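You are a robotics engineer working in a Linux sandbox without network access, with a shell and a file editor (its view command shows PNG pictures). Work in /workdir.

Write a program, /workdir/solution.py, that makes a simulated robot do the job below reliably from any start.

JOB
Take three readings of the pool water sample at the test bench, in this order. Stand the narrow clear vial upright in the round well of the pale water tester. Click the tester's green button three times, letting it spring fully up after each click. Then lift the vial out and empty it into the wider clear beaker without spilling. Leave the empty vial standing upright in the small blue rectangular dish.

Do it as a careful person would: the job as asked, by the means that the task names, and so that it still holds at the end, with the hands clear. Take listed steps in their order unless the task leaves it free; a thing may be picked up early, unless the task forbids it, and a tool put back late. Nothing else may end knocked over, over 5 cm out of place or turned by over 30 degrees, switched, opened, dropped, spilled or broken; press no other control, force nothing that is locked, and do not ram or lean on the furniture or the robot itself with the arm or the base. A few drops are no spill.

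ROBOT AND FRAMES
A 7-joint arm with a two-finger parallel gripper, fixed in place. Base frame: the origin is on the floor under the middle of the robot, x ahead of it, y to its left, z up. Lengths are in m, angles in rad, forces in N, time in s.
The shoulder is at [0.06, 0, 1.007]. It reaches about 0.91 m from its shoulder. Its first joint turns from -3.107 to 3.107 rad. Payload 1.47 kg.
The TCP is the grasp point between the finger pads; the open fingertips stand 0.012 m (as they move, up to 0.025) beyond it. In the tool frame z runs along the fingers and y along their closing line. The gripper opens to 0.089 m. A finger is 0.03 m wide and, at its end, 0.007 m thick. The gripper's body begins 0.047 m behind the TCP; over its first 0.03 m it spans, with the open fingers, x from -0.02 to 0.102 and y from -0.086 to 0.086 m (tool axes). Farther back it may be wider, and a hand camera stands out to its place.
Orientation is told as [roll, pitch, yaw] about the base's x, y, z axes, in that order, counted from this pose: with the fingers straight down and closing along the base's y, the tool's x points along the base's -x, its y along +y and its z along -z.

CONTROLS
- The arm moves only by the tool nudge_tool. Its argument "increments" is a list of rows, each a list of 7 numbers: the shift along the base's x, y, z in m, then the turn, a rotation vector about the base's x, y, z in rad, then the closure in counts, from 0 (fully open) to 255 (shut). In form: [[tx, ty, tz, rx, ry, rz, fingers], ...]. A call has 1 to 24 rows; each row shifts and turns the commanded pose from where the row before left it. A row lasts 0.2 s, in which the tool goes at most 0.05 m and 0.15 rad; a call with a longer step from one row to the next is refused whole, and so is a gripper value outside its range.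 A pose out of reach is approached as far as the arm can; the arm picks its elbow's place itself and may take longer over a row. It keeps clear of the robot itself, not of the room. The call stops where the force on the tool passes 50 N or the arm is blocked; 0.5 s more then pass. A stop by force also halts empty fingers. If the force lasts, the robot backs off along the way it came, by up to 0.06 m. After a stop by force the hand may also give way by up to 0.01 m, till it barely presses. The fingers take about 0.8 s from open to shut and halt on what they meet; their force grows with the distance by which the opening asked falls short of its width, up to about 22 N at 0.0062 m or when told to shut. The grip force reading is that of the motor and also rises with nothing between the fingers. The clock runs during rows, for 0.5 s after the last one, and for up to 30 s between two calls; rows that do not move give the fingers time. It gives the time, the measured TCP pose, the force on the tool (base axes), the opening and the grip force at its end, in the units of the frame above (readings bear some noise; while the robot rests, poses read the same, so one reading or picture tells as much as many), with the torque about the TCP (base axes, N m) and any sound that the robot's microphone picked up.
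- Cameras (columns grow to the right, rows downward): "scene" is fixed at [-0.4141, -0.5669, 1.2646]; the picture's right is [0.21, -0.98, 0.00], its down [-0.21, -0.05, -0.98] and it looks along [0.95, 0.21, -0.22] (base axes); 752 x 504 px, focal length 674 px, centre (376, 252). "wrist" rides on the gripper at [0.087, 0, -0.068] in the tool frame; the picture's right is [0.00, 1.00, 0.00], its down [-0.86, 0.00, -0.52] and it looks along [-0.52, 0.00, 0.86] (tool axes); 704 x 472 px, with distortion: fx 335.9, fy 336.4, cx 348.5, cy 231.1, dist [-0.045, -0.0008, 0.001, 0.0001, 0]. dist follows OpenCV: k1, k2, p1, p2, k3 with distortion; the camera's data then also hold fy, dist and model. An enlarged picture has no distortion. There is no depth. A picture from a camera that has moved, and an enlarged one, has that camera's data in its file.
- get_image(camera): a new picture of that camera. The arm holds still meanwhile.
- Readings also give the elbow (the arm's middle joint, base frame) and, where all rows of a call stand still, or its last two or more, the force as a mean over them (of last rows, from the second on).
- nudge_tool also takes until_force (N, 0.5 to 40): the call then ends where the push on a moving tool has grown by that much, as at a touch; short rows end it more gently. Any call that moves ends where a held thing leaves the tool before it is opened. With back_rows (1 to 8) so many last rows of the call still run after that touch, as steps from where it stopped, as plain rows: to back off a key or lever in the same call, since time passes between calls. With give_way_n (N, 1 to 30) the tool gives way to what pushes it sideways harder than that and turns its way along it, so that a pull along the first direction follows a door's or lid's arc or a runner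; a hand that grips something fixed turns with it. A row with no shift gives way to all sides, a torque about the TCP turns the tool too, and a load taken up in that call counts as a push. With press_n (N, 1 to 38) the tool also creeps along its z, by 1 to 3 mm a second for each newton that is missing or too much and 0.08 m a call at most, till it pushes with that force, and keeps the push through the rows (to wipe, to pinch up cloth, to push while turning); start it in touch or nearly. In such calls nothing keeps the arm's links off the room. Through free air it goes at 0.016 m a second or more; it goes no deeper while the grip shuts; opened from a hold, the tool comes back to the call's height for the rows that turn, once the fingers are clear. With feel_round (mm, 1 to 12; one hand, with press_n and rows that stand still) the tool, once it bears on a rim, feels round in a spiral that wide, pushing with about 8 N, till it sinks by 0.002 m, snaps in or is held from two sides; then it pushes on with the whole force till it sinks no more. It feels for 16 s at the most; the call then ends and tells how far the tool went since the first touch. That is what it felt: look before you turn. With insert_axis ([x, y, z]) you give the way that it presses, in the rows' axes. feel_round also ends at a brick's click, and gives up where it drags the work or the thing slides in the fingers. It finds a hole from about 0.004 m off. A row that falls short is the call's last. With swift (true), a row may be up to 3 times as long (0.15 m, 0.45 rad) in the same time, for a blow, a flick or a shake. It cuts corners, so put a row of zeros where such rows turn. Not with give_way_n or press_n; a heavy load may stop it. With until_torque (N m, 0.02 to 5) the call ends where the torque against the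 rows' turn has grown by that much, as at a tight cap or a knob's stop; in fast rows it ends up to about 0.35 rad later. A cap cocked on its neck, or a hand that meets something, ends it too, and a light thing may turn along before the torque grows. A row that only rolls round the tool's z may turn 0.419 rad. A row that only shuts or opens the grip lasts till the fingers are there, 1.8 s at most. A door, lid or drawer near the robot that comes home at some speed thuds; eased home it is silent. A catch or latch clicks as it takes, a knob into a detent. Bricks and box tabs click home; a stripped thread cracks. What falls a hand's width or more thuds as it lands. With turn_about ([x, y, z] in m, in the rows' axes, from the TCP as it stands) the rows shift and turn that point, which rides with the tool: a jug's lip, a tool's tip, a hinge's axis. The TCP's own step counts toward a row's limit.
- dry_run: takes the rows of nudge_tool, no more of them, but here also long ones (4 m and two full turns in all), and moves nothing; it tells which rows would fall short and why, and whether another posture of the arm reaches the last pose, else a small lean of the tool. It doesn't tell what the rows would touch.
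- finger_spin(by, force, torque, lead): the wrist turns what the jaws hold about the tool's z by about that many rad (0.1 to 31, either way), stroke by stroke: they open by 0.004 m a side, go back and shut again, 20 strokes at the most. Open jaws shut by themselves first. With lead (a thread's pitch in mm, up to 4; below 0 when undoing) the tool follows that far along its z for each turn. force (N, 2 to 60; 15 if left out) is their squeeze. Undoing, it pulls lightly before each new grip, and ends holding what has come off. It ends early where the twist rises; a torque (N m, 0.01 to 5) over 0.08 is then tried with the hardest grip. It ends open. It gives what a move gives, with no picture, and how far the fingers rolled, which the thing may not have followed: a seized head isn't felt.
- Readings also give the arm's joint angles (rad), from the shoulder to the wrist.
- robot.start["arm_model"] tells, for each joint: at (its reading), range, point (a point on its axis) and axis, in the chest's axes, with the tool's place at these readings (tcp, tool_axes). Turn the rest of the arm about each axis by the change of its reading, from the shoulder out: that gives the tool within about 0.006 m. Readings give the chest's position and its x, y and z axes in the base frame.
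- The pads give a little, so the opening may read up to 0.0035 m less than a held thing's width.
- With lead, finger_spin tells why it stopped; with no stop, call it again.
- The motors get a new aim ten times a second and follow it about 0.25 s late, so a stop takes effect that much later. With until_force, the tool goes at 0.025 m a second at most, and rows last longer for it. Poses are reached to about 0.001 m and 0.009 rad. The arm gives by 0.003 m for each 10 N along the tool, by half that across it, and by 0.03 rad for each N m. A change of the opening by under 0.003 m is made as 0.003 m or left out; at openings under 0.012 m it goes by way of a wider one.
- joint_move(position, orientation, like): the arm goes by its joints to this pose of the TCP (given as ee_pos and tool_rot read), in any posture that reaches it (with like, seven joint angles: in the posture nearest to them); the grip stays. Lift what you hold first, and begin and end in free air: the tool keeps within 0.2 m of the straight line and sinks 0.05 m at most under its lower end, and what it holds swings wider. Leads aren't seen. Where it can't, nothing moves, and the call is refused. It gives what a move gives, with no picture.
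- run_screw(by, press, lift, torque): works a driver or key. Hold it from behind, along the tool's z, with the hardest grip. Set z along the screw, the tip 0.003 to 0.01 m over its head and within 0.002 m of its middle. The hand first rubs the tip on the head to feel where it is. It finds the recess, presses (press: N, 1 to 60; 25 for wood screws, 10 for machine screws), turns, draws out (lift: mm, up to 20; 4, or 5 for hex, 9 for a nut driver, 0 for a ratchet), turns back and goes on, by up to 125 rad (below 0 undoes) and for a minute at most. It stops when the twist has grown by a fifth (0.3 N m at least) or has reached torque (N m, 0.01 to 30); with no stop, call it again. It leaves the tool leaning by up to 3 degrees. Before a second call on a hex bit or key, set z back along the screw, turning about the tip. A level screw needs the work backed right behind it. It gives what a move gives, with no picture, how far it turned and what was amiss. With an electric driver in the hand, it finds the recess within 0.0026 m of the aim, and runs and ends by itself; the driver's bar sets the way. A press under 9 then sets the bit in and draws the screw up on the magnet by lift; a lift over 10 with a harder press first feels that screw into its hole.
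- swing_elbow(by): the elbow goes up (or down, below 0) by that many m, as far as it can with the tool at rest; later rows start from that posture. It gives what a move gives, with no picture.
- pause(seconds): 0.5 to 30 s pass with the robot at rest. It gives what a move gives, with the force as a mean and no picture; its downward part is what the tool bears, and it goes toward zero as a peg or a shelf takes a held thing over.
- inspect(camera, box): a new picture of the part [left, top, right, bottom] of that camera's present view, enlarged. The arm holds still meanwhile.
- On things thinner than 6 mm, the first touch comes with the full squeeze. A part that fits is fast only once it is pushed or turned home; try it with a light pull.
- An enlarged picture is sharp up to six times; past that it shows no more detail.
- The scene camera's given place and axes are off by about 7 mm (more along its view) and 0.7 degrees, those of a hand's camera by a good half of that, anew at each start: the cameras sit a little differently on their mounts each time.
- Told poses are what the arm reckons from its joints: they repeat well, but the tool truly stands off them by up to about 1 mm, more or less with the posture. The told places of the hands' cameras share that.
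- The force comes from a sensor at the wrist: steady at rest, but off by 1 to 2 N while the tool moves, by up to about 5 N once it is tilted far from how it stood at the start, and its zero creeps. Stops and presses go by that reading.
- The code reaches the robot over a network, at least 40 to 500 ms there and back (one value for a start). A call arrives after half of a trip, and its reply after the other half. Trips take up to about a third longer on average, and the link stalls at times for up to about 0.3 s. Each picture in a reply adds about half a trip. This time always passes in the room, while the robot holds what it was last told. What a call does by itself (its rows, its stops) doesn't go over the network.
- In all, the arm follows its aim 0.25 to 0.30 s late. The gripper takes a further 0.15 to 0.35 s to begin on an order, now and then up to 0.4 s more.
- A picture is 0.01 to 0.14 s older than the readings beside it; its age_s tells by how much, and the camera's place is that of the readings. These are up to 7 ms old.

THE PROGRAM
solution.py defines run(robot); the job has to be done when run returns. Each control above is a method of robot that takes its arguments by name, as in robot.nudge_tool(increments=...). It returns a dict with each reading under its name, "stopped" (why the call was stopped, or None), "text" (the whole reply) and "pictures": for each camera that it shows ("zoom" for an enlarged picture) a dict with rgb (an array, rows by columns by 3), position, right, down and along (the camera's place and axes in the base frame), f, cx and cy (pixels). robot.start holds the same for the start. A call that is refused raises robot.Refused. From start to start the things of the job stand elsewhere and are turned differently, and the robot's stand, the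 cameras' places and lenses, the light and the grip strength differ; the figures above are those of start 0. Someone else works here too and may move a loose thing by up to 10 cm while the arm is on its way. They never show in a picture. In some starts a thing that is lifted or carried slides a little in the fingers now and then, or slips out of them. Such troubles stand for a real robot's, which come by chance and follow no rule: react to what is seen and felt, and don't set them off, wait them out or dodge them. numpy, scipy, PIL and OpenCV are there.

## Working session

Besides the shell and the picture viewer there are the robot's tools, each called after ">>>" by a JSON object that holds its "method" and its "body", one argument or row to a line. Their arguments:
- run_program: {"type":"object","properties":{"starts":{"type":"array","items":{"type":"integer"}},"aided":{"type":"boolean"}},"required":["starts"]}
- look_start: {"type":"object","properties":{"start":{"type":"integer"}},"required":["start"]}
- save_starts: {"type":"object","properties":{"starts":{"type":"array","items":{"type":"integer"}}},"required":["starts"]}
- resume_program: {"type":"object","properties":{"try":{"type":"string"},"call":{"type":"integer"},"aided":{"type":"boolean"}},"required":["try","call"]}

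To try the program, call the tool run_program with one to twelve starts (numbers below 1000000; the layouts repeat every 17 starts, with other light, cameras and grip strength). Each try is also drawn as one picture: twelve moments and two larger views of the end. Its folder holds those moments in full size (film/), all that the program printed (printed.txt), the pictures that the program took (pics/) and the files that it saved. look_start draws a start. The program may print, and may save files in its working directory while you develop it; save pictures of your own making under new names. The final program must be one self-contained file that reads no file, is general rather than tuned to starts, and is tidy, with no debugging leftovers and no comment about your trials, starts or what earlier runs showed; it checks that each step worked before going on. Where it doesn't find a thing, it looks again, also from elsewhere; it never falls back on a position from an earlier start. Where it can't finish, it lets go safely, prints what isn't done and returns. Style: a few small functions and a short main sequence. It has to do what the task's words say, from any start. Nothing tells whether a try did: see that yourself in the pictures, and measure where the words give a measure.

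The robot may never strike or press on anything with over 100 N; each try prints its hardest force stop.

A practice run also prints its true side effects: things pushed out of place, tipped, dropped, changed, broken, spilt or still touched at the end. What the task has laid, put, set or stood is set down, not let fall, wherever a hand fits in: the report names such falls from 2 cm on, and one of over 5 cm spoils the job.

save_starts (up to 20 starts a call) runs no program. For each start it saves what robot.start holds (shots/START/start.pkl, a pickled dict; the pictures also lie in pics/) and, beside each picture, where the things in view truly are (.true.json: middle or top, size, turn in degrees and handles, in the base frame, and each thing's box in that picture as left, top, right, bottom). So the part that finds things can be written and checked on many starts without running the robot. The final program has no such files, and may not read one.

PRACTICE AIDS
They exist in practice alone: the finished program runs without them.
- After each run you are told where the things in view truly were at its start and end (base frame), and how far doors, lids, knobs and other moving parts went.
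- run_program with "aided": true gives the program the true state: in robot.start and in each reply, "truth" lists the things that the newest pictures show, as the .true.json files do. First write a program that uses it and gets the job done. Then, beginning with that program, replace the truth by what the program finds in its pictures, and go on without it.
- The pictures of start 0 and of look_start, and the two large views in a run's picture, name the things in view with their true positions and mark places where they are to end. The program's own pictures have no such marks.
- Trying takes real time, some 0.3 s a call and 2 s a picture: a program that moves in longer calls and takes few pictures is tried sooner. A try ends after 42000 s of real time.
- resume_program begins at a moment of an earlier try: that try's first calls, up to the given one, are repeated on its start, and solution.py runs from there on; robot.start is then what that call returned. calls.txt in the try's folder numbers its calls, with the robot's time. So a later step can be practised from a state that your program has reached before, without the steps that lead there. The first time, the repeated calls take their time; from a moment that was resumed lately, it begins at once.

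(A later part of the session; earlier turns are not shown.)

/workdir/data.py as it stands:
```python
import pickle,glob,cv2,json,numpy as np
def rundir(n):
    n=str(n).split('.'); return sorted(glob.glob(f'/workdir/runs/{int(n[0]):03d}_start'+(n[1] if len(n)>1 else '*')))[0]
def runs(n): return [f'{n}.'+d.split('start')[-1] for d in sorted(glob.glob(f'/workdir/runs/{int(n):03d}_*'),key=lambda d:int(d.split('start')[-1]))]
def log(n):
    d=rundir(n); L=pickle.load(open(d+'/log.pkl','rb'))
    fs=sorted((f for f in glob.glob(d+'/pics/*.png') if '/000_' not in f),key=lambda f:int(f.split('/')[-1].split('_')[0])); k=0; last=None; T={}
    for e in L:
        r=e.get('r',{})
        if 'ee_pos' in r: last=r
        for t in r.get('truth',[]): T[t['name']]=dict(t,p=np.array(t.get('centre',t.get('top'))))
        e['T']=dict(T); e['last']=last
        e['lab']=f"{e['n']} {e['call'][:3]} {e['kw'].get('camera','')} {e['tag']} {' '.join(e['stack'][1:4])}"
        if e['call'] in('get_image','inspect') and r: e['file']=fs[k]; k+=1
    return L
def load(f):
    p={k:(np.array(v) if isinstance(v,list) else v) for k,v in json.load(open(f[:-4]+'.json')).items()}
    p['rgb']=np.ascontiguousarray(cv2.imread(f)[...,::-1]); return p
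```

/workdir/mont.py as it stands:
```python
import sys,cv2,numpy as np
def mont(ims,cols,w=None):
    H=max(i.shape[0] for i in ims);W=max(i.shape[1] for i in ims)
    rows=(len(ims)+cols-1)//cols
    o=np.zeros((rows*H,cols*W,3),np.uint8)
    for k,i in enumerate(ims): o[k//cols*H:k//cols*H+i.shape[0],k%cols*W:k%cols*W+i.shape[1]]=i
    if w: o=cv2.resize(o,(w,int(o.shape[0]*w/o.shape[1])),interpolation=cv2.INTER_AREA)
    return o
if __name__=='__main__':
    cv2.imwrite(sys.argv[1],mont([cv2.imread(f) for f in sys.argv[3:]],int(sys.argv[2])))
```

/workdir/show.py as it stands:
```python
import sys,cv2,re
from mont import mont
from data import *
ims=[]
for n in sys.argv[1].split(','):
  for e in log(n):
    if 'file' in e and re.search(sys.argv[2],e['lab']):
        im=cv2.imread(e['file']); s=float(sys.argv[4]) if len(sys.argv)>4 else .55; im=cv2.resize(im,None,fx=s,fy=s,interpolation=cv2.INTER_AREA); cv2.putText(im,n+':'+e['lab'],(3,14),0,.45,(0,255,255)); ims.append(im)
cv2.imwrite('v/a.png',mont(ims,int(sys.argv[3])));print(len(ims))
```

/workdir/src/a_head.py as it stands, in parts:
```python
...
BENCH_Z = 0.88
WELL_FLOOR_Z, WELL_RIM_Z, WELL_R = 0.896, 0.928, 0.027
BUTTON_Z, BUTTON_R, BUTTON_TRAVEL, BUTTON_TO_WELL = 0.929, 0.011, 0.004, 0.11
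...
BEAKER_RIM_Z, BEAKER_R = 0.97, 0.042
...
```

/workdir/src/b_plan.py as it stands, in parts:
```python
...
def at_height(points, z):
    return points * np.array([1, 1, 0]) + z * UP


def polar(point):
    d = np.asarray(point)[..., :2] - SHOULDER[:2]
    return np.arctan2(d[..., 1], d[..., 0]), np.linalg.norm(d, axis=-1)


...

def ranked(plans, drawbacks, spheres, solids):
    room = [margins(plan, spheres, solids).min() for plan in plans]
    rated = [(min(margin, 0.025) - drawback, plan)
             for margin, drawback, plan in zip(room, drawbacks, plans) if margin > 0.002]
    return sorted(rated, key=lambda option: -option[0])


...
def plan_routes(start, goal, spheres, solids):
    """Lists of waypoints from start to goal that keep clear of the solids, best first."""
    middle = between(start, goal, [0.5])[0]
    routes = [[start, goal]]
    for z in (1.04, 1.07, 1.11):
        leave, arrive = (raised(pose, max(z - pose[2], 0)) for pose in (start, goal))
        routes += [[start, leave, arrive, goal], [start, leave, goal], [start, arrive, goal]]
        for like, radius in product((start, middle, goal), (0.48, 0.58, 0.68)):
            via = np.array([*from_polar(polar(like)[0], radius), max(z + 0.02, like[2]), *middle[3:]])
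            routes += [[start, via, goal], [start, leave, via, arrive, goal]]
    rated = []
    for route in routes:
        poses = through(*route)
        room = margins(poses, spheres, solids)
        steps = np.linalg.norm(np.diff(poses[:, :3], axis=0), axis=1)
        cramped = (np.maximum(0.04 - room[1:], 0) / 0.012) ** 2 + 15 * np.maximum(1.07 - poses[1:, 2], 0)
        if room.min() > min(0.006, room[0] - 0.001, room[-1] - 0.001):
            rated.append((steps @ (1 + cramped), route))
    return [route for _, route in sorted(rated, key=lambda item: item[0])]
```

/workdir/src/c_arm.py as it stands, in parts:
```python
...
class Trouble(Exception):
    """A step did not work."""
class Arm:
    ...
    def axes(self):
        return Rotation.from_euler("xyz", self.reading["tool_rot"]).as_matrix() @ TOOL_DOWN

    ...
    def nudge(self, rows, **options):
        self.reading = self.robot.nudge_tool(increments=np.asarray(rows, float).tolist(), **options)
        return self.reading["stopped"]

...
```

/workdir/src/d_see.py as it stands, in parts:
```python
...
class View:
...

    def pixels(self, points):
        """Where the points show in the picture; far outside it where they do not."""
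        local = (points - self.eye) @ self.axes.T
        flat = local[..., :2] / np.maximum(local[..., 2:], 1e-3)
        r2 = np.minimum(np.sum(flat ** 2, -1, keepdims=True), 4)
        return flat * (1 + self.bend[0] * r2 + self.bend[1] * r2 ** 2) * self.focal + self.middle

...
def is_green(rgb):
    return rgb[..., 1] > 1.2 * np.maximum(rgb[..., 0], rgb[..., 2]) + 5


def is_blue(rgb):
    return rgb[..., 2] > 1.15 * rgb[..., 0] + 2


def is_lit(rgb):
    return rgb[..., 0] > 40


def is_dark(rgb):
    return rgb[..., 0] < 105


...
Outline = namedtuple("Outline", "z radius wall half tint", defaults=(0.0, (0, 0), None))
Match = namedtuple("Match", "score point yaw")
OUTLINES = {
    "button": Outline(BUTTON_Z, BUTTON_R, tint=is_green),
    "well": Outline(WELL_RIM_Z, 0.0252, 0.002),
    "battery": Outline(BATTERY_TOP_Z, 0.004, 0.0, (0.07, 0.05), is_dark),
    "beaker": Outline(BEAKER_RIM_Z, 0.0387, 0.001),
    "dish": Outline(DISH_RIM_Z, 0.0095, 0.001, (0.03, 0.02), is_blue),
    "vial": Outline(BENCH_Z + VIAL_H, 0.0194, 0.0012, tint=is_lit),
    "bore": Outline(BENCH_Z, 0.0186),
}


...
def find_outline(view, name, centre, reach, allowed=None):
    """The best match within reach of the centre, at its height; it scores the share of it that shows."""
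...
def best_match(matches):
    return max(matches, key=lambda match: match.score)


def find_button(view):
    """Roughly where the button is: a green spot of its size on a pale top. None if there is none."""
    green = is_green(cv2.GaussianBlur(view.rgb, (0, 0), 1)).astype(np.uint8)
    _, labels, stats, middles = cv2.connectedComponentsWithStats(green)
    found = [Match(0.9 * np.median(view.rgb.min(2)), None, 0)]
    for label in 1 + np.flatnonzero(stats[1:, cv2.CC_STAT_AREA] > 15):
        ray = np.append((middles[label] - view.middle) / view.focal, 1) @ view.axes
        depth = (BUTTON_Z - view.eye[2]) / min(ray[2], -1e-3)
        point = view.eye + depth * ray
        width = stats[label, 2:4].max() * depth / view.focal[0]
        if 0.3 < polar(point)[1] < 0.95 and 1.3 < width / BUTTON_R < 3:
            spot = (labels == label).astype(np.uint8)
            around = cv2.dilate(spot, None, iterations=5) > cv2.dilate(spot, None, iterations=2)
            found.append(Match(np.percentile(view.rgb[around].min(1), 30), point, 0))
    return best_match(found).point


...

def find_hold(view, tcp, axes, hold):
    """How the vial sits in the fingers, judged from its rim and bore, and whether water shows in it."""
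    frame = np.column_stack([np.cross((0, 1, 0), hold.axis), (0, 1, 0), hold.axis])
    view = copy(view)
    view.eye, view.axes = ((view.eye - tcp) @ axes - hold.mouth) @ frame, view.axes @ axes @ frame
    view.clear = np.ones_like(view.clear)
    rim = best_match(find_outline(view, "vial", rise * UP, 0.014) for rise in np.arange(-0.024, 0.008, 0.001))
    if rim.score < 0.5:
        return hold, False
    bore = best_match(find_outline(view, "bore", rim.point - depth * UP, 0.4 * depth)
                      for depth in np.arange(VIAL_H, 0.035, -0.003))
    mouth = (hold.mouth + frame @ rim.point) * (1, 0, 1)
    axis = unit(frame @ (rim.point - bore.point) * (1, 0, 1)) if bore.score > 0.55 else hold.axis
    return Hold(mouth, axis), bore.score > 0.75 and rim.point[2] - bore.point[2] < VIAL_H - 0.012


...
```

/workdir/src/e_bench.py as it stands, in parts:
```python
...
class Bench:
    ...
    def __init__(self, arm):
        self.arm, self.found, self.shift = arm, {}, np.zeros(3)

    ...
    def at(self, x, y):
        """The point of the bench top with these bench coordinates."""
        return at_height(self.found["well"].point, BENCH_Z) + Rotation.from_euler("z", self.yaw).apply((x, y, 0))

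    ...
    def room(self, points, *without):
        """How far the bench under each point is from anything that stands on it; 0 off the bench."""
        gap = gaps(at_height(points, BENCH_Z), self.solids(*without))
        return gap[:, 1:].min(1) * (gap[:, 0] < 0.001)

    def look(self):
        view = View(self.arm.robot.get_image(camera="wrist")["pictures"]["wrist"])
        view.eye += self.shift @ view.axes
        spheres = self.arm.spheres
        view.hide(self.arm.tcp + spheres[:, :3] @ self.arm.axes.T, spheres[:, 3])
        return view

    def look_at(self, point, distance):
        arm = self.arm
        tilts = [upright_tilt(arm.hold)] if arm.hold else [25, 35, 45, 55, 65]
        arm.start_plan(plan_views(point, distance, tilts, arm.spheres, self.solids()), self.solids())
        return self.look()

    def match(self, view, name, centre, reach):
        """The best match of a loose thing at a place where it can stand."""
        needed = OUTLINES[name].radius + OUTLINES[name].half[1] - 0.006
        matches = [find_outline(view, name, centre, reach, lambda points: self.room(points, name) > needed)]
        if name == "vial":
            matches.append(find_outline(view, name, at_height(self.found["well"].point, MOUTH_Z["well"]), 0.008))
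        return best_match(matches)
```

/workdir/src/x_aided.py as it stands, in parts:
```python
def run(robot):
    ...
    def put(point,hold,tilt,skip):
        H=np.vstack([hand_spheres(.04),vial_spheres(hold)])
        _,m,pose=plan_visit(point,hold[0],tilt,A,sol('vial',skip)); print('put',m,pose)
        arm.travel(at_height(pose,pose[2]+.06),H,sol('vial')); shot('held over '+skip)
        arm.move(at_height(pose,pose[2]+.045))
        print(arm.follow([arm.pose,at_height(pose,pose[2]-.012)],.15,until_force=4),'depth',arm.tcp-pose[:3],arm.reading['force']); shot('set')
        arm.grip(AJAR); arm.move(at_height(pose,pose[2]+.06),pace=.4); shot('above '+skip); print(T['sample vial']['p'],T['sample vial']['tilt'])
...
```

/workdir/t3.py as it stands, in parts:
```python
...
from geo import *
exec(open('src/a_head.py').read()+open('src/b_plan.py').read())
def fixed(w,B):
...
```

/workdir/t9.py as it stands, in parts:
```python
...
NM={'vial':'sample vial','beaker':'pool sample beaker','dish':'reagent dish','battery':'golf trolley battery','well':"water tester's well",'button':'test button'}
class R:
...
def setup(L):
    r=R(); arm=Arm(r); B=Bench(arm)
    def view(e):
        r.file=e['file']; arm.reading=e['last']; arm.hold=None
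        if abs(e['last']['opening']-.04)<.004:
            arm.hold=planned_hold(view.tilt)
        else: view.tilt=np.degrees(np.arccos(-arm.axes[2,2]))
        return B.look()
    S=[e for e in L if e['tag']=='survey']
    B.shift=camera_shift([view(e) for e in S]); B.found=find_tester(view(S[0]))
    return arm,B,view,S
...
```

```bash
cd /workdir && cat > t10.py <<'E'
from t9 import *
for n in runs(5)+runs(6):
    L=log(n); arm,B,view,S=setup(L); T=S[-1]['T']; V=view(S[0]); r=find_button(V)
    if r is None: print(n,None); continue
    b=find_outline(V,'button',r,.04); w=find_outline(V,'well',at_height(b.point,WELL_RIM_Z),.12,lambda p:np.linalg.norm(p-b.point,axis=1)>.1)
    print(n,(r-T['test button']['p'])*1e3,b.score,(b.point-T['test button']['p'])*1e3,w.score,(w.point-T[NM['well']]['p'])*1e3)
E
python t10.py
```

```text
5.1 None
6.0 [-1.33  0.48  4.  ] 0.9337317 [-1.01  0.28  4.  ] 0.94011736 [-0.78  0.78 33.  ]
6.2 [-0.34  0.08  4.  ] 0.9218905 [-0.33  0.46  4.  ] 0.919413 [ 0.97 -0.93 33.  ]
6.4 [-0.15  0.26  4.  ] 0.9508954 [-0.23  0.78  4.  ] 0.9302491 [-0.49  1.03 33.  ]
6.5 [-0.18 -0.19  4.  ] 0.9546745 [-0.13  0.52  4.  ] 0.9435071 [-1.08  0.97 33.  ]
6.6 [-0.46  0.68  4.  ] 0.9334542 [-0.21  0.46  4.  ] 0.908388 [-0.45  1.37 33.  ]
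6.9 [ 0.73 -0.46  4.  ] 0.9283831 [0.74 0.35 4.  ] 0.8924079 [-0.39 -0.41 33.  ]
6.10 [-0.33  0.03  4.  ] 0.9335302 [-0.4   0.37  4.  ] 0.931608 [-0.22 -1.22 33.  ]
6.12 [ 1.12 -0.43  4.  ] 0.94368255 [1.24 0.29 4.  ] 0.9338555 [ 0.02 -1.09 33.  ]
6.13 None
6.15 [ 0.17 -0.87  4.  ] 0.9314007 [-0.05 -0.83  4.  ] 0.9384284 [-0.71 -0.78 33.  ]
```

```bash
cd /workdir && python show.py 5.1,6.13 '^5 get' 2 1 && python - <<'E'
from t9 import *
for n in ('5.1','6.13','6.0'):
    L=log(n); arm,B,view,S=setup(L); T=S[-1]['T']; view=view(S[0])
    green = is_green(cv2.GaussianBlur(view.rgb, (0, 0), 1)).astype(np.uint8)
    _, labels, stats, middles = cv2.connectedComponentsWithStats(green)
    print(np.median(view.rgb.min(2)),stats[1:][stats[1:,4]>15])
    for label in 1 + np.flatnonzero(stats[1:, cv2.CC_STAT_AREA] > 15):
        spot = (labels == label).astype(np.uint8)
        around = cv2.dilate(spot, None, iterations=5) > cv2.dilate(spot, None, iterations=2)
        print(np.percentile(view.rgb[around].min(1), (30,50,70)))
E
```

```text
2
121.0 [[333 236  29  29 657]]
[107.3 120.  125. ]
138.0 [[365 243  27  27 593]]
[123. 160. 171.]
148.0 [[286 234  29  29 672]]
[166. 191. 202.]
```

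View /workdir/v/a.png

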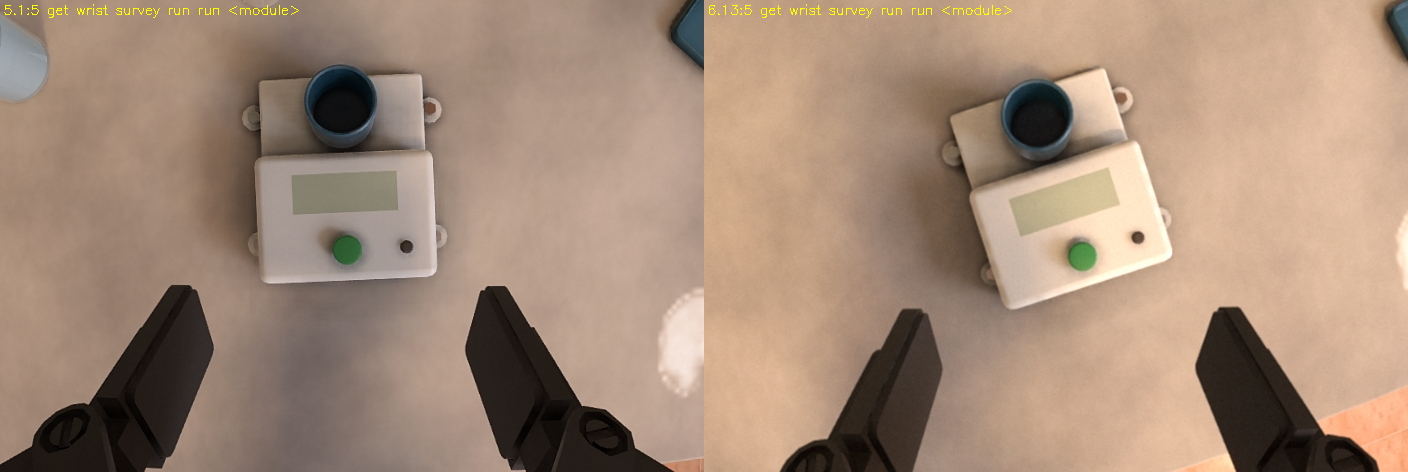

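```bash
cd /workdir && python - <<'E'
p='src/d_see.py'; s=open(p).read()
a=s.index('def find_button'); b=s.index('def find_hold')
s=s[:a]+'''def green_spots(view):
    """Rough places of the green spots that could be the button, those on the palest ground first."""
    green = is_green(cv2.GaussianBlur(view.rgb, (0, 0), 1)).astype(np.uint8)
    _, labels, stats, middles = cv2.connectedComponentsWithStats(green)
    spots = []
    for label in 1 + np.flatnonzero(stats[1:, cv2.CC_STAT_AREA] > 15):
        ray = np.append((middles[label] - view.middle) / view.focal, 1) @ view.axes
        depth = (BUTTON_Z - view.eye[2]) / min(ray[2], -1e-3)
        point = view.eye + depth * ray
        width = stats[label, 2:4].max() * depth / view.focal[0]
        if 0.3 < polar(point)[1] < 0.95 and 1.3 < width / BUTTON_R < 3.5:
            spot = (labels == label).astype(np.uint8)
            around = cv2.dilate(spot, None, iterations=5) > cv2.dilate(spot, None, iterations=2)
            spots.append((np.percentile(view.rgb[around].min(1), 30), point))
    return [point for _, point in best_first(spots)]


def find_tester(view):
    """The matches of the button and the well by name; none unless both show."""
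    for spot in green_spots(view):
        button = find_outline(view, "button", spot, 0.02)
        well = find_outline(view, "well", at_height(button.point, WELL_RIM_Z), BUTTON_TO_WELL + 0.008,
                            lambda points: np.linalg.norm(points - button.point, axis=1) > BUTTON_TO_WELL - 0.008)
        if min(button.score, well.score) > 0.55:
            return {"button": button, "well": well}
    return {}


'''+s[b:]
open(p,'w').write(s)
p='src/b_plan.py'; s=open(p).read()
s=s.replace('''def ranked(plans''','''def best_first(rated):
    return sorted(rated, key=lambda item: -item[0])


def ranked(plans''')
s=s.replace('''    rated = [(min(margin, 0.025) - drawback, plan)
             for margin, drawback, plan in zip(room, drawbacks, plans) if margin > 0.002]
    return sorted(rated, key=lambda option: -option[0])''','''    return best_first((min(margin, 0.025) - drawback, plan)
                      for margin, drawback, plan in zip(room, drawbacks, plans) if margin > 0.002)''')
s=s.replace("rated.append((steps @ (1 + cramped), route))","rated.append((-steps @ (1 + cramped), route))").replace("sorted(rated, key=lambda item: item[0])]","best_first(rated)]")
open(p,'w').write(s)
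E
python t9.py
```

```text
5.1 button 0.93 1.3 well 0.94 0.4 | batt 0.56 e2 N0.30 F0.31 | beak 0.89 e2 N0.62 F0.62 | dish 0.95 e4 N0.30 F0.30 | vial 0.90 e3 N0.60 F0.60 6s
6.0 button 0.93 1.0 well 0.94 1.1 | batt 0.63 e1 N0.30 F0.30 | beak 0.86 e2 N0.53 F0.59 | dish 0.93 e5 N0.86 F0.30 | vial 0.94 e4 N0.48 F0.54 6s
6.2 button 0.92 0.6 well 0.92 1.3 | batt 0.64 e1 N0.30 F0.30 | beak 0.87 e1 N0.68 F0.68 | dish 0.94 e2 N0.46 F0.30 | vial 0.90 e1 N0.49 F0.54 6s
6.4 button 0.95 0.8 well 0.93 1.1 | batt 0.60 e4 N0.30 F0.30 | beak 0.89 e2 N0.63 F0.63 | dish 0.92 e3 N0.30 F0.30 | vial 0.94 e1 N0.54 F0.54 6s
6.5 button 0.95 0.5 well 0.94 1.5 | batt 0.64 e2 N0.30 F0.34 | beak 0.88 e3 N0.42 F0.57 | dish 0.89 e3 N0.30 F0.30 | vial 0.93 e0 N0.51 F0.51 6s
6.6 button 0.92 0.5 well 0.91 1.4 | batt 0.61 e2 N0.35 F0.33 | beak 0.81 e1 N0.49 F0.54 | dish 0.93 e1 N0.30 F0.30 | vial 0.89 e2 N0.45 F0.45 6s
6.9 button 0.92 0.8 well 0.89 0.6 | batt 0.60 e7 N0.30 F0.30 | beak 0.84 e2 N0.53 F0.53 | dish 0.93 e1 N0.30 F0.30 | vial 0.86 e2 N0.52 F0.52 6s
6.10 button 0.93 0.6 well 0.93 1.2 | batt 0.54 e2 N0.30 F0.30 | beak 0.90 e0 N0.61 F0.61 | dish 0.93 e3 N0.30 F0.30 | vial 0.86 e1 N0.56 F0.56 6s
6.12 button 0.94 1.3 well 0.93 1.1 | batt 0.63 e5 N0.30 F0.30 | beak 0.89 e2 N0.58 F0.58 | dish 0.83 e3 N0.30 F0.30 | vial 0.91 e2 N0.47 F0.48 6s
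6.13 button 0.93 0.6 well 0.92 1.3 | batt 0.57 e4 N0.30 F0.30 | beak 0.74 e3 N0.61 F0.61 | dish 0.93 e4 N0.30 F0.30 | vial 0.85 e2 N0.56 F0.57 6s
6.15 button 0.92 0.8 well 0.94 1.0 | batt 0.75 e2 N0.30 F0.34 | beak 0.91 e1 N0.68 F0.68 | dish 0.92 e1 N0.50 F0.30 | vial 0.91 e0 N0.55 F0.55 6s
```

```bash
cd /workdir && cat > t10.py <<'E'
from t9 import *
from mont import mont
ims=[]
for n in runs(5)+runs(6):
    L=log(n); arm,B,view,S=setup(L); T=S[-1]['T']
    V=[view(e) for e in S]; A=[(-.05,0),(-.15,-.22),(.12,-.22),(.12,.22),(-.15,.22)]
    for k in('battery','beaker','dish','vial'):
        M=[B.match(v,k,at_height(B.at(*a),OUTLINES[k].z),.3) for v,a in zip(V,A)]; i=np.argmax([m.score for m in M]); m=B.found[k]=M[i]
        if k in('beaker','vial'):
            p=T[NM[k]]['p']; need=OUTLINES[k].radius-.006
            F=[find_outline(v,k,at_height(B.at(*a),OUTLINES[k].z),.3,lambda q:(B.room(q,k)>need)&(np.linalg.norm((q-p)[:,:2],axis=1)>.08)) for v,a in zip(V,A)]; j=np.argmax([f.score for f in F])
            for v,mm in((V[i],m),(V[j],F[j])):
                im=v.plan(mm.point,.06,.001)[1][...,::-1].astype(np.uint8).copy(); cv2.putText(im,'%s %.2f'%(n,mm.score),(2,10),0,.35,(0,255,255)); ims.append(im)
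        if k in('beaker','dish'):
            c=V[i].plan(m.point,.02,.001)[1].reshape(-1,3); a=np.median(V[0].rgb.reshape(-1,3),0)
            print(n,k,np.percentile(c[:,2]/c[:,0],(30,70)),'bench %.2f %.2f'%(a[2]/a[0],a[1]/a[0]),end=' ')
    print()
cv2.imwrite('v/a.png',mont(ims,12))
E
python t10.py
```

```text
5.1 beaker [0.94 1.  ] bench 0.74 0.85 5.1 dish [1.67 1.72] bench 0.74 0.85 
6.0 beaker [1.14 1.19] bench 0.86 0.97 6.0 dish [1.41 1.59] bench 0.86 0.97 
6.2 beaker [0.98 1.04] bench 0.78 0.90 6.2 dish [1.37 1.54] bench 0.78 0.90 
6.4 beaker [0.93 0.99] bench 0.73 0.85 6.4 dish [1.54 1.6 ] bench 0.73 0.85 
6.5 beaker [1.02 1.04] bench 0.78 0.88 6.5 dish [1.5  1.56] bench 0.78 0.88 
6.6 beaker [0.94 0.96] bench 0.70 0.84 6.6 dish [1.17 1.27] bench 0.70 0.84 
6.9 beaker [0.91 0.92] bench 0.72 0.85 6.9 dish [1.42 1.54] bench 0.72 0.85 
6.10 beaker [1.   1.06] bench 0.79 0.89 6.10 dish [1.69 1.73] bench 0.79 0.89 
6.12 beaker [1.02 1.05] bench 0.80 0.89 6.12 dish [1.56 1.64] bench 0.80 0.89 
6.13 beaker [0.87 0.91] bench 0.69 0.83 6.13 dish [1.45 1.51] bench 0.69 0.83 
6.15 beaker [1.04 1.05] bench 0.82 0.94 6.15 dish [1.63 1.78] bench 0.82 0.94 
```

View /workdir/v/a.png

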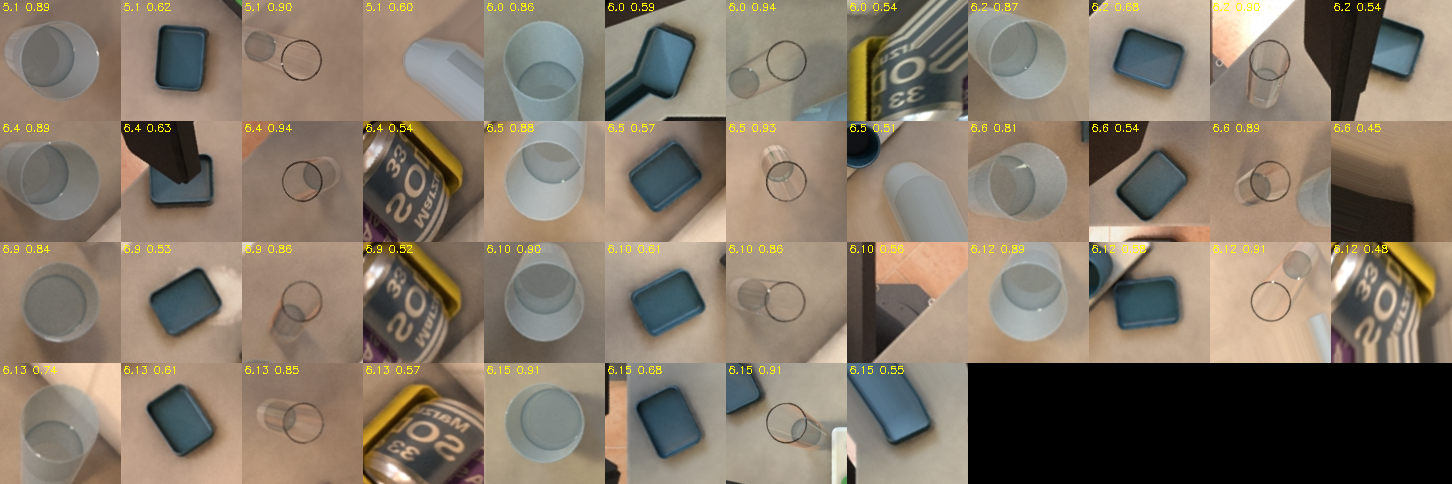

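```bash
cd /workdir && python - <<'E'
p='src/d_see.py'; s=open(p).read()
s=s.replace('''    return rgb[..., 2] > 1.15 * rgb[..., 0] + 2
''','''    return rgb[..., 2] > 1.35 * rgb[..., 0] + 2


def is_bluish(rgb):
    return (rgb[..., 2] > 1.1 * rgb[..., 0]) & (rgb[..., 2] < 1.55 * rgb[..., 0])
''')
s=s.replace("rgb[..., 0] > 40","rgb[..., 0] > 36").replace("rgb[..., 0] < 105","rgb[..., 0] < 100")
s=s.replace("Outline(BEAKER_RIM_Z, 0.0387, 0.001)","Outline(BEAKER_RIM_Z, 0.0387, 0.001, tint=is_bluish)")
s=s.replace('''    "bore": Outline(BENCH_Z, 0.0186),
}''','''    "bore": Outline(BENCH_Z, 0.0186),
}
LEAST_SCORE = {"battery": 0.42, "beaker": 0.55, "dish": 0.5, "vial": 0.63}''')
open(p,'w').write(s)
p='src/e_bench.py'; s=open(p).read()
s=s.replace("self.arm, self.found, self.shift = arm, {}, np.zeros(3)","self.arm, self.found = arm, {}\n        self.shift, self.gains = np.zeros(3), np.ones(3)")
s=s.replace("        view.eye += self.shift @ view.axes\n","        view.correct(self.shift, self.gains)\n")
s+='''
    def search(self, views, aims):
        """Look in the views for the loose things whose places are not known."""
        for name, least in LEAST_SCORE.items():
            if name not in self.found and not (name == "vial" and self.arm.hold):
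                match = best_match(self.match(view, name, at_height(aim, OUTLINES[name].z), 0.3)
                                   for view, aim in zip(views, aims))
                if match.score > least:
                    self.found[name] = match

    def place(self, name):
        """Where the thing's rim is; one that is missing is looked for from place after place."""
        aims = [self.at(x, y) for x, y in product((-0.22, -0.04, 0.14), (-0.33, -0.11, 0.11, 0.33))]
        while name not in self.found:
            if not aims:
                raise Trouble(f"the {name} is nowhere to be seen")
            aim = aims.pop(np.argmin(np.linalg.norm(aims - self.arm.tcp, axis=1)))
            self.search([self.look_at(aim, 0.33)], [aim])
        return self.found[name].point

    def recheck(self, name, view):
        """See that the thing is still in its place and nothing has been moved; returns how far it is off."""
        shifts = {}
        for other in [other for other in ("beaker", "dish", "vial") if other in self.found]:
            match = self.match(view, other, self.found[other].point, 0.11)
            if match.score > (LEAST_SCORE[name] if other == name else 0.8):
                shifts[other] = match.point - self.found[other].point
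                self.found[other] = match
        if name not in shifts:
            self.found.pop(name, None)
            raise Trouble(f"the {name} is not where it should be")
        for other, shift in shifts.items():
            if np.linalg.norm(shift) > 0.01:
                raise Trouble(f"the {other} has been moved")
        return shifts[name]
'''
open(p,'w').write(s)
p='src/d_see.py'; s=open(p).read()
s=s.replace('''    def pixels(self''','''    def correct(self, shift, gains):
        """Move the camera along its own axes and take out its colour cast."""
        self.eye += shift @ self.axes
        self.rgb *= gains

    def pixels(self''')
open(p,'w').write(s)
s=open('t9.py').read()
s=s.replace("B.found=find_tester","c=np.median(view(S[0]).rgb,(0,1)); B.gains=c.mean()/c; B.found=find_tester")
open('t9.py','w').write(s)
E
cat > t10.py <<'E'
from t9 import *
from multiprocessing import Pool
def one(n):
    L=log(n); arm,B,view,S=setup(L); out=[]
    A=[(-.05,0),(-.15,-.22),(.12,-.22),(.12,.22),(-.15,.22)]
    B.search([view(e) for e in S],[B.at(*a) for a in A]); F0=dict(B.found)
    for e in L:
        if 'file' not in e or e['n']<=S[-1]['n'] or e['call']!='get_image': continue
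        V=view(e); T=e['T']; B.found=dict(F0); v=T['sample vial']
        if arm.hold: del B.found['vial']
        else: B.found['vial']=Match(1,np.array([*v['p'][:2],v['foot_top_z'][1]]),0)
        for k in('beaker','dish','vial'):
            if k in B.found:
                m=B.match(V,k,B.found[k].point,.11); out.append((n,e['n'],e['tag']+(str(v['tilt']>60) if e['tag']=='pour' else ''),k,m.score,np.linalg.norm((m.point-T[NM[k]]['p'])[:2])*1e3))
        if arm.hold:
            h,w=find_hold(V,arm.tcp,arm.axes,arm.hold); ax=arm.axes@h.axis; c=arm.tcp+arm.axes@h.mouth-ax*.0425
            out.append((n,e['n'],e['tag']+(str(v['tilt']>60) if e['tag']=='pour' else '')+('E' if e['n']>=max(x['n'] for x in L if x['tag']=='pour') else 'F'),'hold',w-(h is arm.hold),np.linalg.norm(c-v['p'])*1e3))
    return out
if __name__=='__main__':
    O=sum(Pool(4).map(one,runs(5)+runs(6)),[]); G={}
    for n,i,tag,k,s,er in O:
        G.setdefault((k,tag),[]).append((s,er))
        if k!='hold' and s>.62 and er>8: print('FALSE',n,i,tag,k,'%.2f %.0f'%(s,er))
    for (k,tag),v in sorted(G.items()):
        if k in('hold','vial') or (k,tag) in(('beaker','pourFalse'),('beaker','pour0'),('dish','above dish'),('dish','held dishview'),('dish','held over dish')):
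            v=np.array(v); print(k,tag,len(v),'score',np.percentile(v[:,0],(0,50,100)),'mean %.2f'%v[:,0].mean(),'err',np.percentile(v[:,1],(50,90,100)))
E
nproc; time python t10.py
```

```text
2multiprocessing.pool.RemoteTraceback: 
"""
Traceback (most recent call last):
  File "/workdir/t10.py", line 17, in one
    out.append((n,e['n'],e['tag']+(str(v['tilt']>60) if e['tag']=='pour' else '')+('E' if e['n']>=max(x['n'] for x in L if x['tag']=='pour') else 'F'),'hold',w-(h is arm.hold),np.linalg.norm(c-v['p'])*1e3))
                                                                                                                                                              ~^^~~~~~~~~~~~~~~
TypeError: numpy boolean subtract, the `-` operator, is not supported, use the bitwise_xor, the `^` operator, or the logical_xor function instead.
"""

The above exception was the direct cause of the following exception:

Traceback (most recent call last):
  File "/workdir/t10.py", line 20, in <module>
    O=sum(Pool(4).map(one,runs(5)+runs(6)),[]); G={}
          ~~~~~~~~~~~^^^^^^^^^^^^^^^^^^^^^
TypeError: numpy boolean subtract, the `-` operator, is not supported, use the bitwise_xor, the `^` operator, or the logical_xor function instead.

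real	0m50.879s
user	1m37.507s
sys	0m2.426s
```

```bash
cd /workdir && sed -i 's/w-(h is arm.hold)/int(w)-(h is arm.hold)/; s/Pool(4)/Pool(2)/' t10.py && time python t10.py
```

```text
FALSE 6.2 40 button dish 0.88 14
FALSE 6.5 56 round vial dish 0.77 15
FALSE 6.15 20 hover vial dish 0.65 21
beaker pour0 11 score [0.62 0.65 0.72] mean 0.66 err [0.93 1.71 2.64]
beaker pourFalse 11 score [0.58 0.89 0.93] mean 0.83 err [0.74 1.06 1.57]
dish above dish 11 score [0.3 0.3 0.3] mean 0.30 err [22.27 29.31 31.7 ]
dish held dishview 10 score [0.37 0.81 0.89] mean 0.77 err [0.79 2.57 8.86]
dish held over dish 11 score [0.   0.   0.24] mean 0.02 err [224.64 226.25 229.92]
hold grippedF 2 score [0.  0.5 1. ] mean 0.50 err [1.91 1.93 1.94]
hold held dishviewE 10 score [0. 0. 0.] mean 0.00 err [0.96 2.5  3.7 ]
hold held over dishE 11 score [0. 0. 0.] mean 0.00 err [1.07 1.64 3.11]
hold held over wellF 11 score [0. 0. 1.] mean 0.09 err [1.57 2.   2.04]
hold heldE 11 score [0. 0. 0.] mean 0.00 err [1.1  2.28 2.55]
hold heldF 22 score [0. 1. 1.] mean 0.64 err [1.03 1.88 2.5 ]
hold pour0F 11 score [1. 1. 1.] mean 1.00 err [1.02 2.33 2.66]
hold pourFalseF 11 score [1. 1. 1.] mean 1.00 err [0.7  2.32 2.67]
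hold pourTrueE 10 score [0. 0. 0.] mean 0.00 err [1.31 2.4  2.53]
hold pourTrueF 3 score [0. 0. 0.] mean 0.00 err [3.13 3.16 3.17]
hold pouredF 1 score [0. 0. 0.] mean 0.00 err [2.8 2.8 2.8]
hold setE 11 score [0. 0. 0.] mean 0.00 err [0.72 1.8  3.14]
hold setF 11 score [0. 0. 0.] mean 0.00 err [1.27 2.3  2.46]
vial above dish 11 score [0.75 0.77 0.88] mean 0.78 err [0.55 1.26 2.83]
vial above well 11 score [0.78 0.84 0.87] mean 0.83 err [0.59 1.49 1.63]
vial button 12 score [0.3  0.58 0.93] mean 0.62 err [ 1.22 55.4  61.53]
vial hover vial 22 score [0.3  0.92 0.97] mean 0.89 err [ 0.9   1.53 38.46]
vial pressed 1 score [0.3 0.3 0.3] mean 0.30 err [28.38 28.38 28.38]
vial released 2 score [0.81 0.85 0.89] mean 0.85 err [2.21 2.89 3.06]
vial round vial 22 score [0.83 0.92 0.98] mean 0.92 err [0.72 1.55 2.45]
real	2m40.964s
user	4m51.984s
sys	0m4.005s
```

```bash
cd /workdir && sed -i 's/self.room(points, name) > needed/self.room(points, name, "vial") > needed/' src/e_bench.py && cat > t11.py <<'E'
from t9 import *
from mont import mont
ims=[]
for n in runs(5)+runs(6):
    L=log(n); arm,B,view,S=setup(L); print(n,end=' ')
    for e in L:
        if 'file' not in e or e['n']<=S[-1]['n'] or e['call']!='get_image': continue
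        V=view(e); T=e['T']; v=T['sample vial']
        k={'hover vial':'vial','above dish':'dish','pour':'beaker'}.get(e['tag'])
        if not k or v['tilt']>60: continue
        p=at_height(T[NM[k]]['p'],v['foot_top_z'][1] if k=='vial' else OUTLINES[k].z)
        m=B.match(V,k,p,.11); c=V.plan(p,.012,.001)[1][...,0]; print(k,'%.2f %.1f R%d'%(m.score,np.linalg.norm(m.point-p)*1e3,np.percentile(c,70)),end=' | ')
        if m.score<.72:
            im=(np.clip(V.rgb,0,255)*(.6+.4*V.clear[...,None]))[...,::-1].astype(np.uint8).copy(); cv2.putText(im,'%s %s %.2f'%(n,k,m.score),(2,30),0,1,(0,255,255),2); ims.append(cv2.resize(im,None,fx=.5,fy=.5))
    print()
cv2.imwrite('v/a.png',mont(ims,4))
E
python t11.py
```

```text
5.1 vial 0.95 2.3 R93 | vial 0.30 38.5 R37 | beaker 0.89 1.6 R100 | dish 0.86 3.4 R57 | 
6.0 vial 0.96 1.2 R111 | vial 0.88 1.5 R72 | beaker 0.74 0.2 R106 | dish 0.94 0.3 R83 | 
6.2 vial 0.96 0.8 R121 | vial 0.89 0.5 R79 | beaker 0.90 0.4 R113 | dish 0.84 1.8 R79 | 
6.4 vial 0.96 0.7 R104 | vial 0.91 1.5 R72 | beaker 0.89 0.6 R92 | dish 0.86 1.9 R64 | 
6.5 vial 0.96 1.1 R129 | vial 0.88 0.6 R80 | beaker 0.93 0.7 R122 | dish 0.43 23.9 R68 | 
6.6 vial 0.94 0.9 R107 | vial 0.89 0.2 R84 | beaker 0.58 0.3 R115 | dish 0.85 0.9 R65 | 
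6.9 vial 0.92 1.0 R98 | vial 0.91 0.4 R68 | beaker 0.85 1.0 R95 | dish 0.92 1.0 R67 | 
6.10 vial 0.96 0.9 R113 | vial 0.89 1.1 R69 | beaker 0.89 0.8 R103 | dish 0.89 1.2 R65 | 
6.12 vial 0.96 1.3 R123 | vial 0.87 0.6 R89 | beaker 0.68 0.6 R112 | dish 0.84 1.5 R63 | 
6.13 vial 0.94 0.6 R107 | vial 0.90 0.7 R95 | beaker 0.88 1.1 R114 | dish 0.83 1.1 R73 | 
6.15 vial 0.97 0.4 R145 | vial 0.83 1.0 R69 | beaker 0.93 0.7 R109 | dish 0.85 0.2 R59 | 
```

View /workdir/v/a.png

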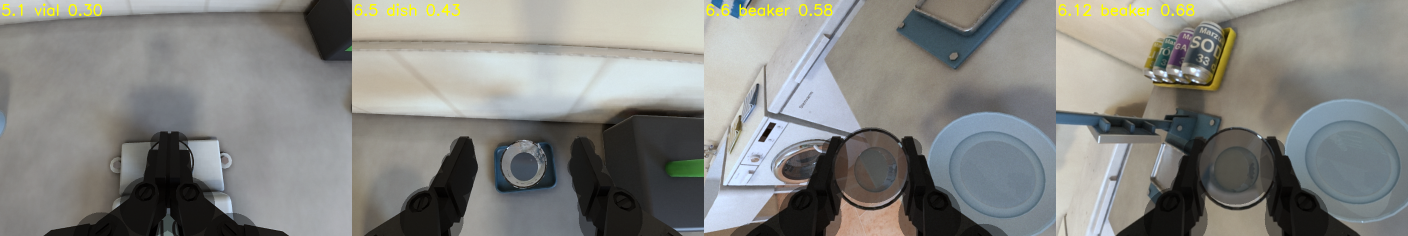

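```bash
cd /workdir && cat > t11.py <<'E'
from t9 import *
for n in runs(5)+runs(6):
    L=log(n); arm,B,view,S=setup(L); print(n,end=' ')
    for e in L:
        if 'file' not in e or e['n']<=S[-1]['n'] or e['call']!='get_image': continue
        V=view(e); T=e['T']; v=T['sample vial']
        if e['n']>max(x['n'] for x in L if x['tag']=='pour'):
            c=V.plan(at_height(v['p'],v['foot_top_z'][0]),.012,.001)[1].reshape(-1,3); print(e['tag'],np.percentile(c[:,2]/c[:,0],(10,50)),end=' | ')
    print([e['r'].get('heard') for e in L if e.get('r',{}).get('heard')])
E
python t11.py; python - <<'E'
from data import *
L=log('6.10')
for e in L:
    r=e.get('r',{})
    if e['kw'].get('until_force') or (e['call']=='nudge_tool' and 41<e['n']<46): print(e['n'],r['text'][:420].replace('\n',' | '))
E
```

```text
5.1 held [0.96 0.97] | held over dish [1.42 1.65] | set [1.28 1.42] | released [1.3  1.44] | above dish [1.39 1.48] | ['click', 'click', 'click']
6.0 held [0.96 0.98] | held dishview [1.03 1.04] | held over dish [1.6  1.67] | set [1.45 1.51] | above dish [1.42 1.47] | ['click', 'click', 'click']
6.2 held [0.96 0.97] | held dishview [1.05 1.09] | held over dish [1.49 1.55] | set [1.47 1.52] | above dish [1.37 1.42] | ['click', 'click', 'click']
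6.4 held [1.04 1.06] | held dishview [0.75 0.8 ] | held over dish [1.34 1.53] | set [1.3  1.45] | above dish [1.31 1.46] | ['click', 'click', 'click']
6.5 held [0.83 0.89] | held dishview [1.03 1.07] | held over dish [1.4  1.48] | set [1.2  1.33] | above dish [1.19 1.32] | ['click', 'click', 'click']
6.6 held [0.97 0.99] | held dishview [0.74 0.81] | held over dish [1.58 1.64] | set [1.42 1.47] | above dish [1.43 1.47] | ['click', 'click', 'click']
6.9 held [1.12 1.14] | held dishview [1.04 1.05] | held over dish [1.58 1.75] | set [1.45 1.56] | above dish [1.42 1.54] | ['click', 'click', 'click']
6.10 held [1.05 1.06] | held dishview [1.01 1.02] | held over dish [1.58 1.65] | set [1.37 1.42] | above dish [1.42 1.47] | ['click', 'click', 'click']
6.12 held [0.88 0.89] | held dishview [1.01 1.04] | held over dish [1.48 1.54] | set [1.35 1.38] | above dish [1.36 1.39] | ['click', 'click', 'click']
6.13 held [0.99 1.  ] | held dishview [1.05 1.06] | held over dish [1.6  1.64] | set [1.44 1.49] | above dish [1.43 1.51] | ['click', 'click', 'click']
6.15 held [0.93 0.94] | held dishview [0.72 0.81] | held over dish [1.47 1.53] | set [1.41 1.45] | above dish [1.39 1.43] | ['click', 'click', 'click']
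32 time_s: 40.9 | ee_pos: [0.6836, 0.1508, 0.966] | tool_rot: [0.009, 0.702, -2.902] | force: [0.6, -1.4, 1.1] | ft_torque: [0.17, 0.18, 0.17] | opening: 0.0405 | grip_force: 26.6 | joint angles: [0.202, 0.236, 0.03, 2.077, -0.077, 0.127, 0.066] | elbow: [0.177, 0.0259, 1.28] | joints allow a turn about the tool's z of: [3.84, -3.84] | chest position: [0.0001, 0.0001, 1.007] | chest axes: [[1.0, 0.0, 0.0], [0.0, 1.0, 0.0], [0.0, 0.0, 1.0]] | s
42 time_s: 53.7 | ee_pos: [0.6178, 0.0743, 0.9516] | tool_rot: [-0.001, 0.258, -3.004] | force: [-4.2, -1.2, 10.4] | ft_torque: [0.05, 0.29, 0.04] | opening: 0.0 | grip_force: 22.1 | joint angles: [0.108, 0.15, 0.024, 1.984, 0.0, 0.749, -0.007] | elbow: [0.155, 0.012, 1.289] | joints allow a turn about the tool's z of: [3.142, -3.142] | chest position: [-0.0002, 0.0001, 1.007] | chest axes: [[1.0, 0.0, 0.0003], [0.0, 1.0, 0.0], [-0.0003, 0.0
43 time_s: 54.9 | ee_pos: [0.6164, 0.0757, 0.9572] | tool_rot: [0.002, 0.264, -3.007] | force: [0.6, -0.8, 0.7] | ft_torque: [0.12, 0.1, 0.05] | opening: 0.0 | grip_force: 22.4 | joint angles: [0.112, 0.136, 0.024, 1.99, -0.009, 0.752, 0.009] | elbow: [0.1511, 0.0117, 1.2901] | joints allow a turn about the tool's z of: [3.142, -3.142] | chest position: [0.0001, 0.0001, 1.007] | chest axes: [[1.0, 0.0, 0.0], [0.0, 1.0, 0.0], [0.0, 0.0, 1.0]]
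44 time_s: 57.6 | ee_pos: [0.6184, 0.0743, 0.9517] | tool_rot: [0.002, 0.265, -3.007] | force: [-1.2, -1.0, 10.1] | ft_torque: [0.08, 0.19, 0.05] | opening: 0.0 | grip_force: 21.5 | joint angles: [0.11, 0.148, 0.024, 1.991, -0.009, 0.737, 0.005] | elbow: [0.1541, 0.012, 1.289] | joints allow a turn about the tool's z of: [3.142, -3.142] | chest position: [-0.0001, 0.0001, 1.007] | chest axes: [[1.0, 0.0, 0.0002], [0.0, 1.0, 0.0], [-0.0002, 0
45 time_s: 58.8 | ee_pos: [0.6167, 0.0759, 0.9575] | tool_rot: [0.002, 0.26, -3.007] | force: [0.4, -0.8, 0.4] | ft_torque: [0.12, 0.08, 0.04] | opening: 0.0 | grip_force: 22.5 | joint angles: [0.112, 0.14, 0.024, 1.983, -0.009, 0.761, 0.009] | elbow: [0.152, 0.0119, 1.29] | joints allow a turn about the tool's z of: [3.142, -3.142] | chest position: [0.0001, 0.0001, 1.007] | chest axes: [[1.0, 0.0, 0.0], [0.0, 1.0, 0.0], [0.0, 0.0, 1.0]]
46 time_s: 61.4 | ee_pos: [0.6179, 0.0742, 0.9517] | tool_rot: [0.002, 0.265, -3.007] | force: [-1.3, -1.2, 9.6] | ft_torque: [0.13, 0.2, 0.05] | opening: 0.0 | grip_force: 22.3 | joint angles: [0.11, 0.147, 0.024, 1.993, -0.009, 0.737, 0.005] | elbow: [0.1541, 0.012, 1.2889] | joints allow a turn about the tool's z of: [3.142, -3.142] | chest position: [-0.0001, 0.0001, 1.007] | chest axes: [[1.0, 0.0, 0.0002], [0.0, 1.0, 0.0], [-0.0002, 0.
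82 time_s: 125.8 | ee_pos: [0.8797, 0.0602, 0.9525] | tool_rot: [0.0, 0.875, -3.063] | force: [1.2, -2.5, 1.5] | ft_torque: [0.22, 0.24, 0.32] | opening: 0.04 | grip_force: 27.2 | joint angles: [0.171, 0.836, -0.119, 1.285, 0.295, 0.155, -0.216] | elbow: [0.3101, 0.037, 1.1649] | joints allow a turn about the tool's z of: [3.665, -3.665] | chest position: [0.0001, 0.0001, 1.007] | chest axes: [[1.0, 0.0, 0.0], [0.0, 1.0, 0.0], [0.0, 0.0, 1.0
```

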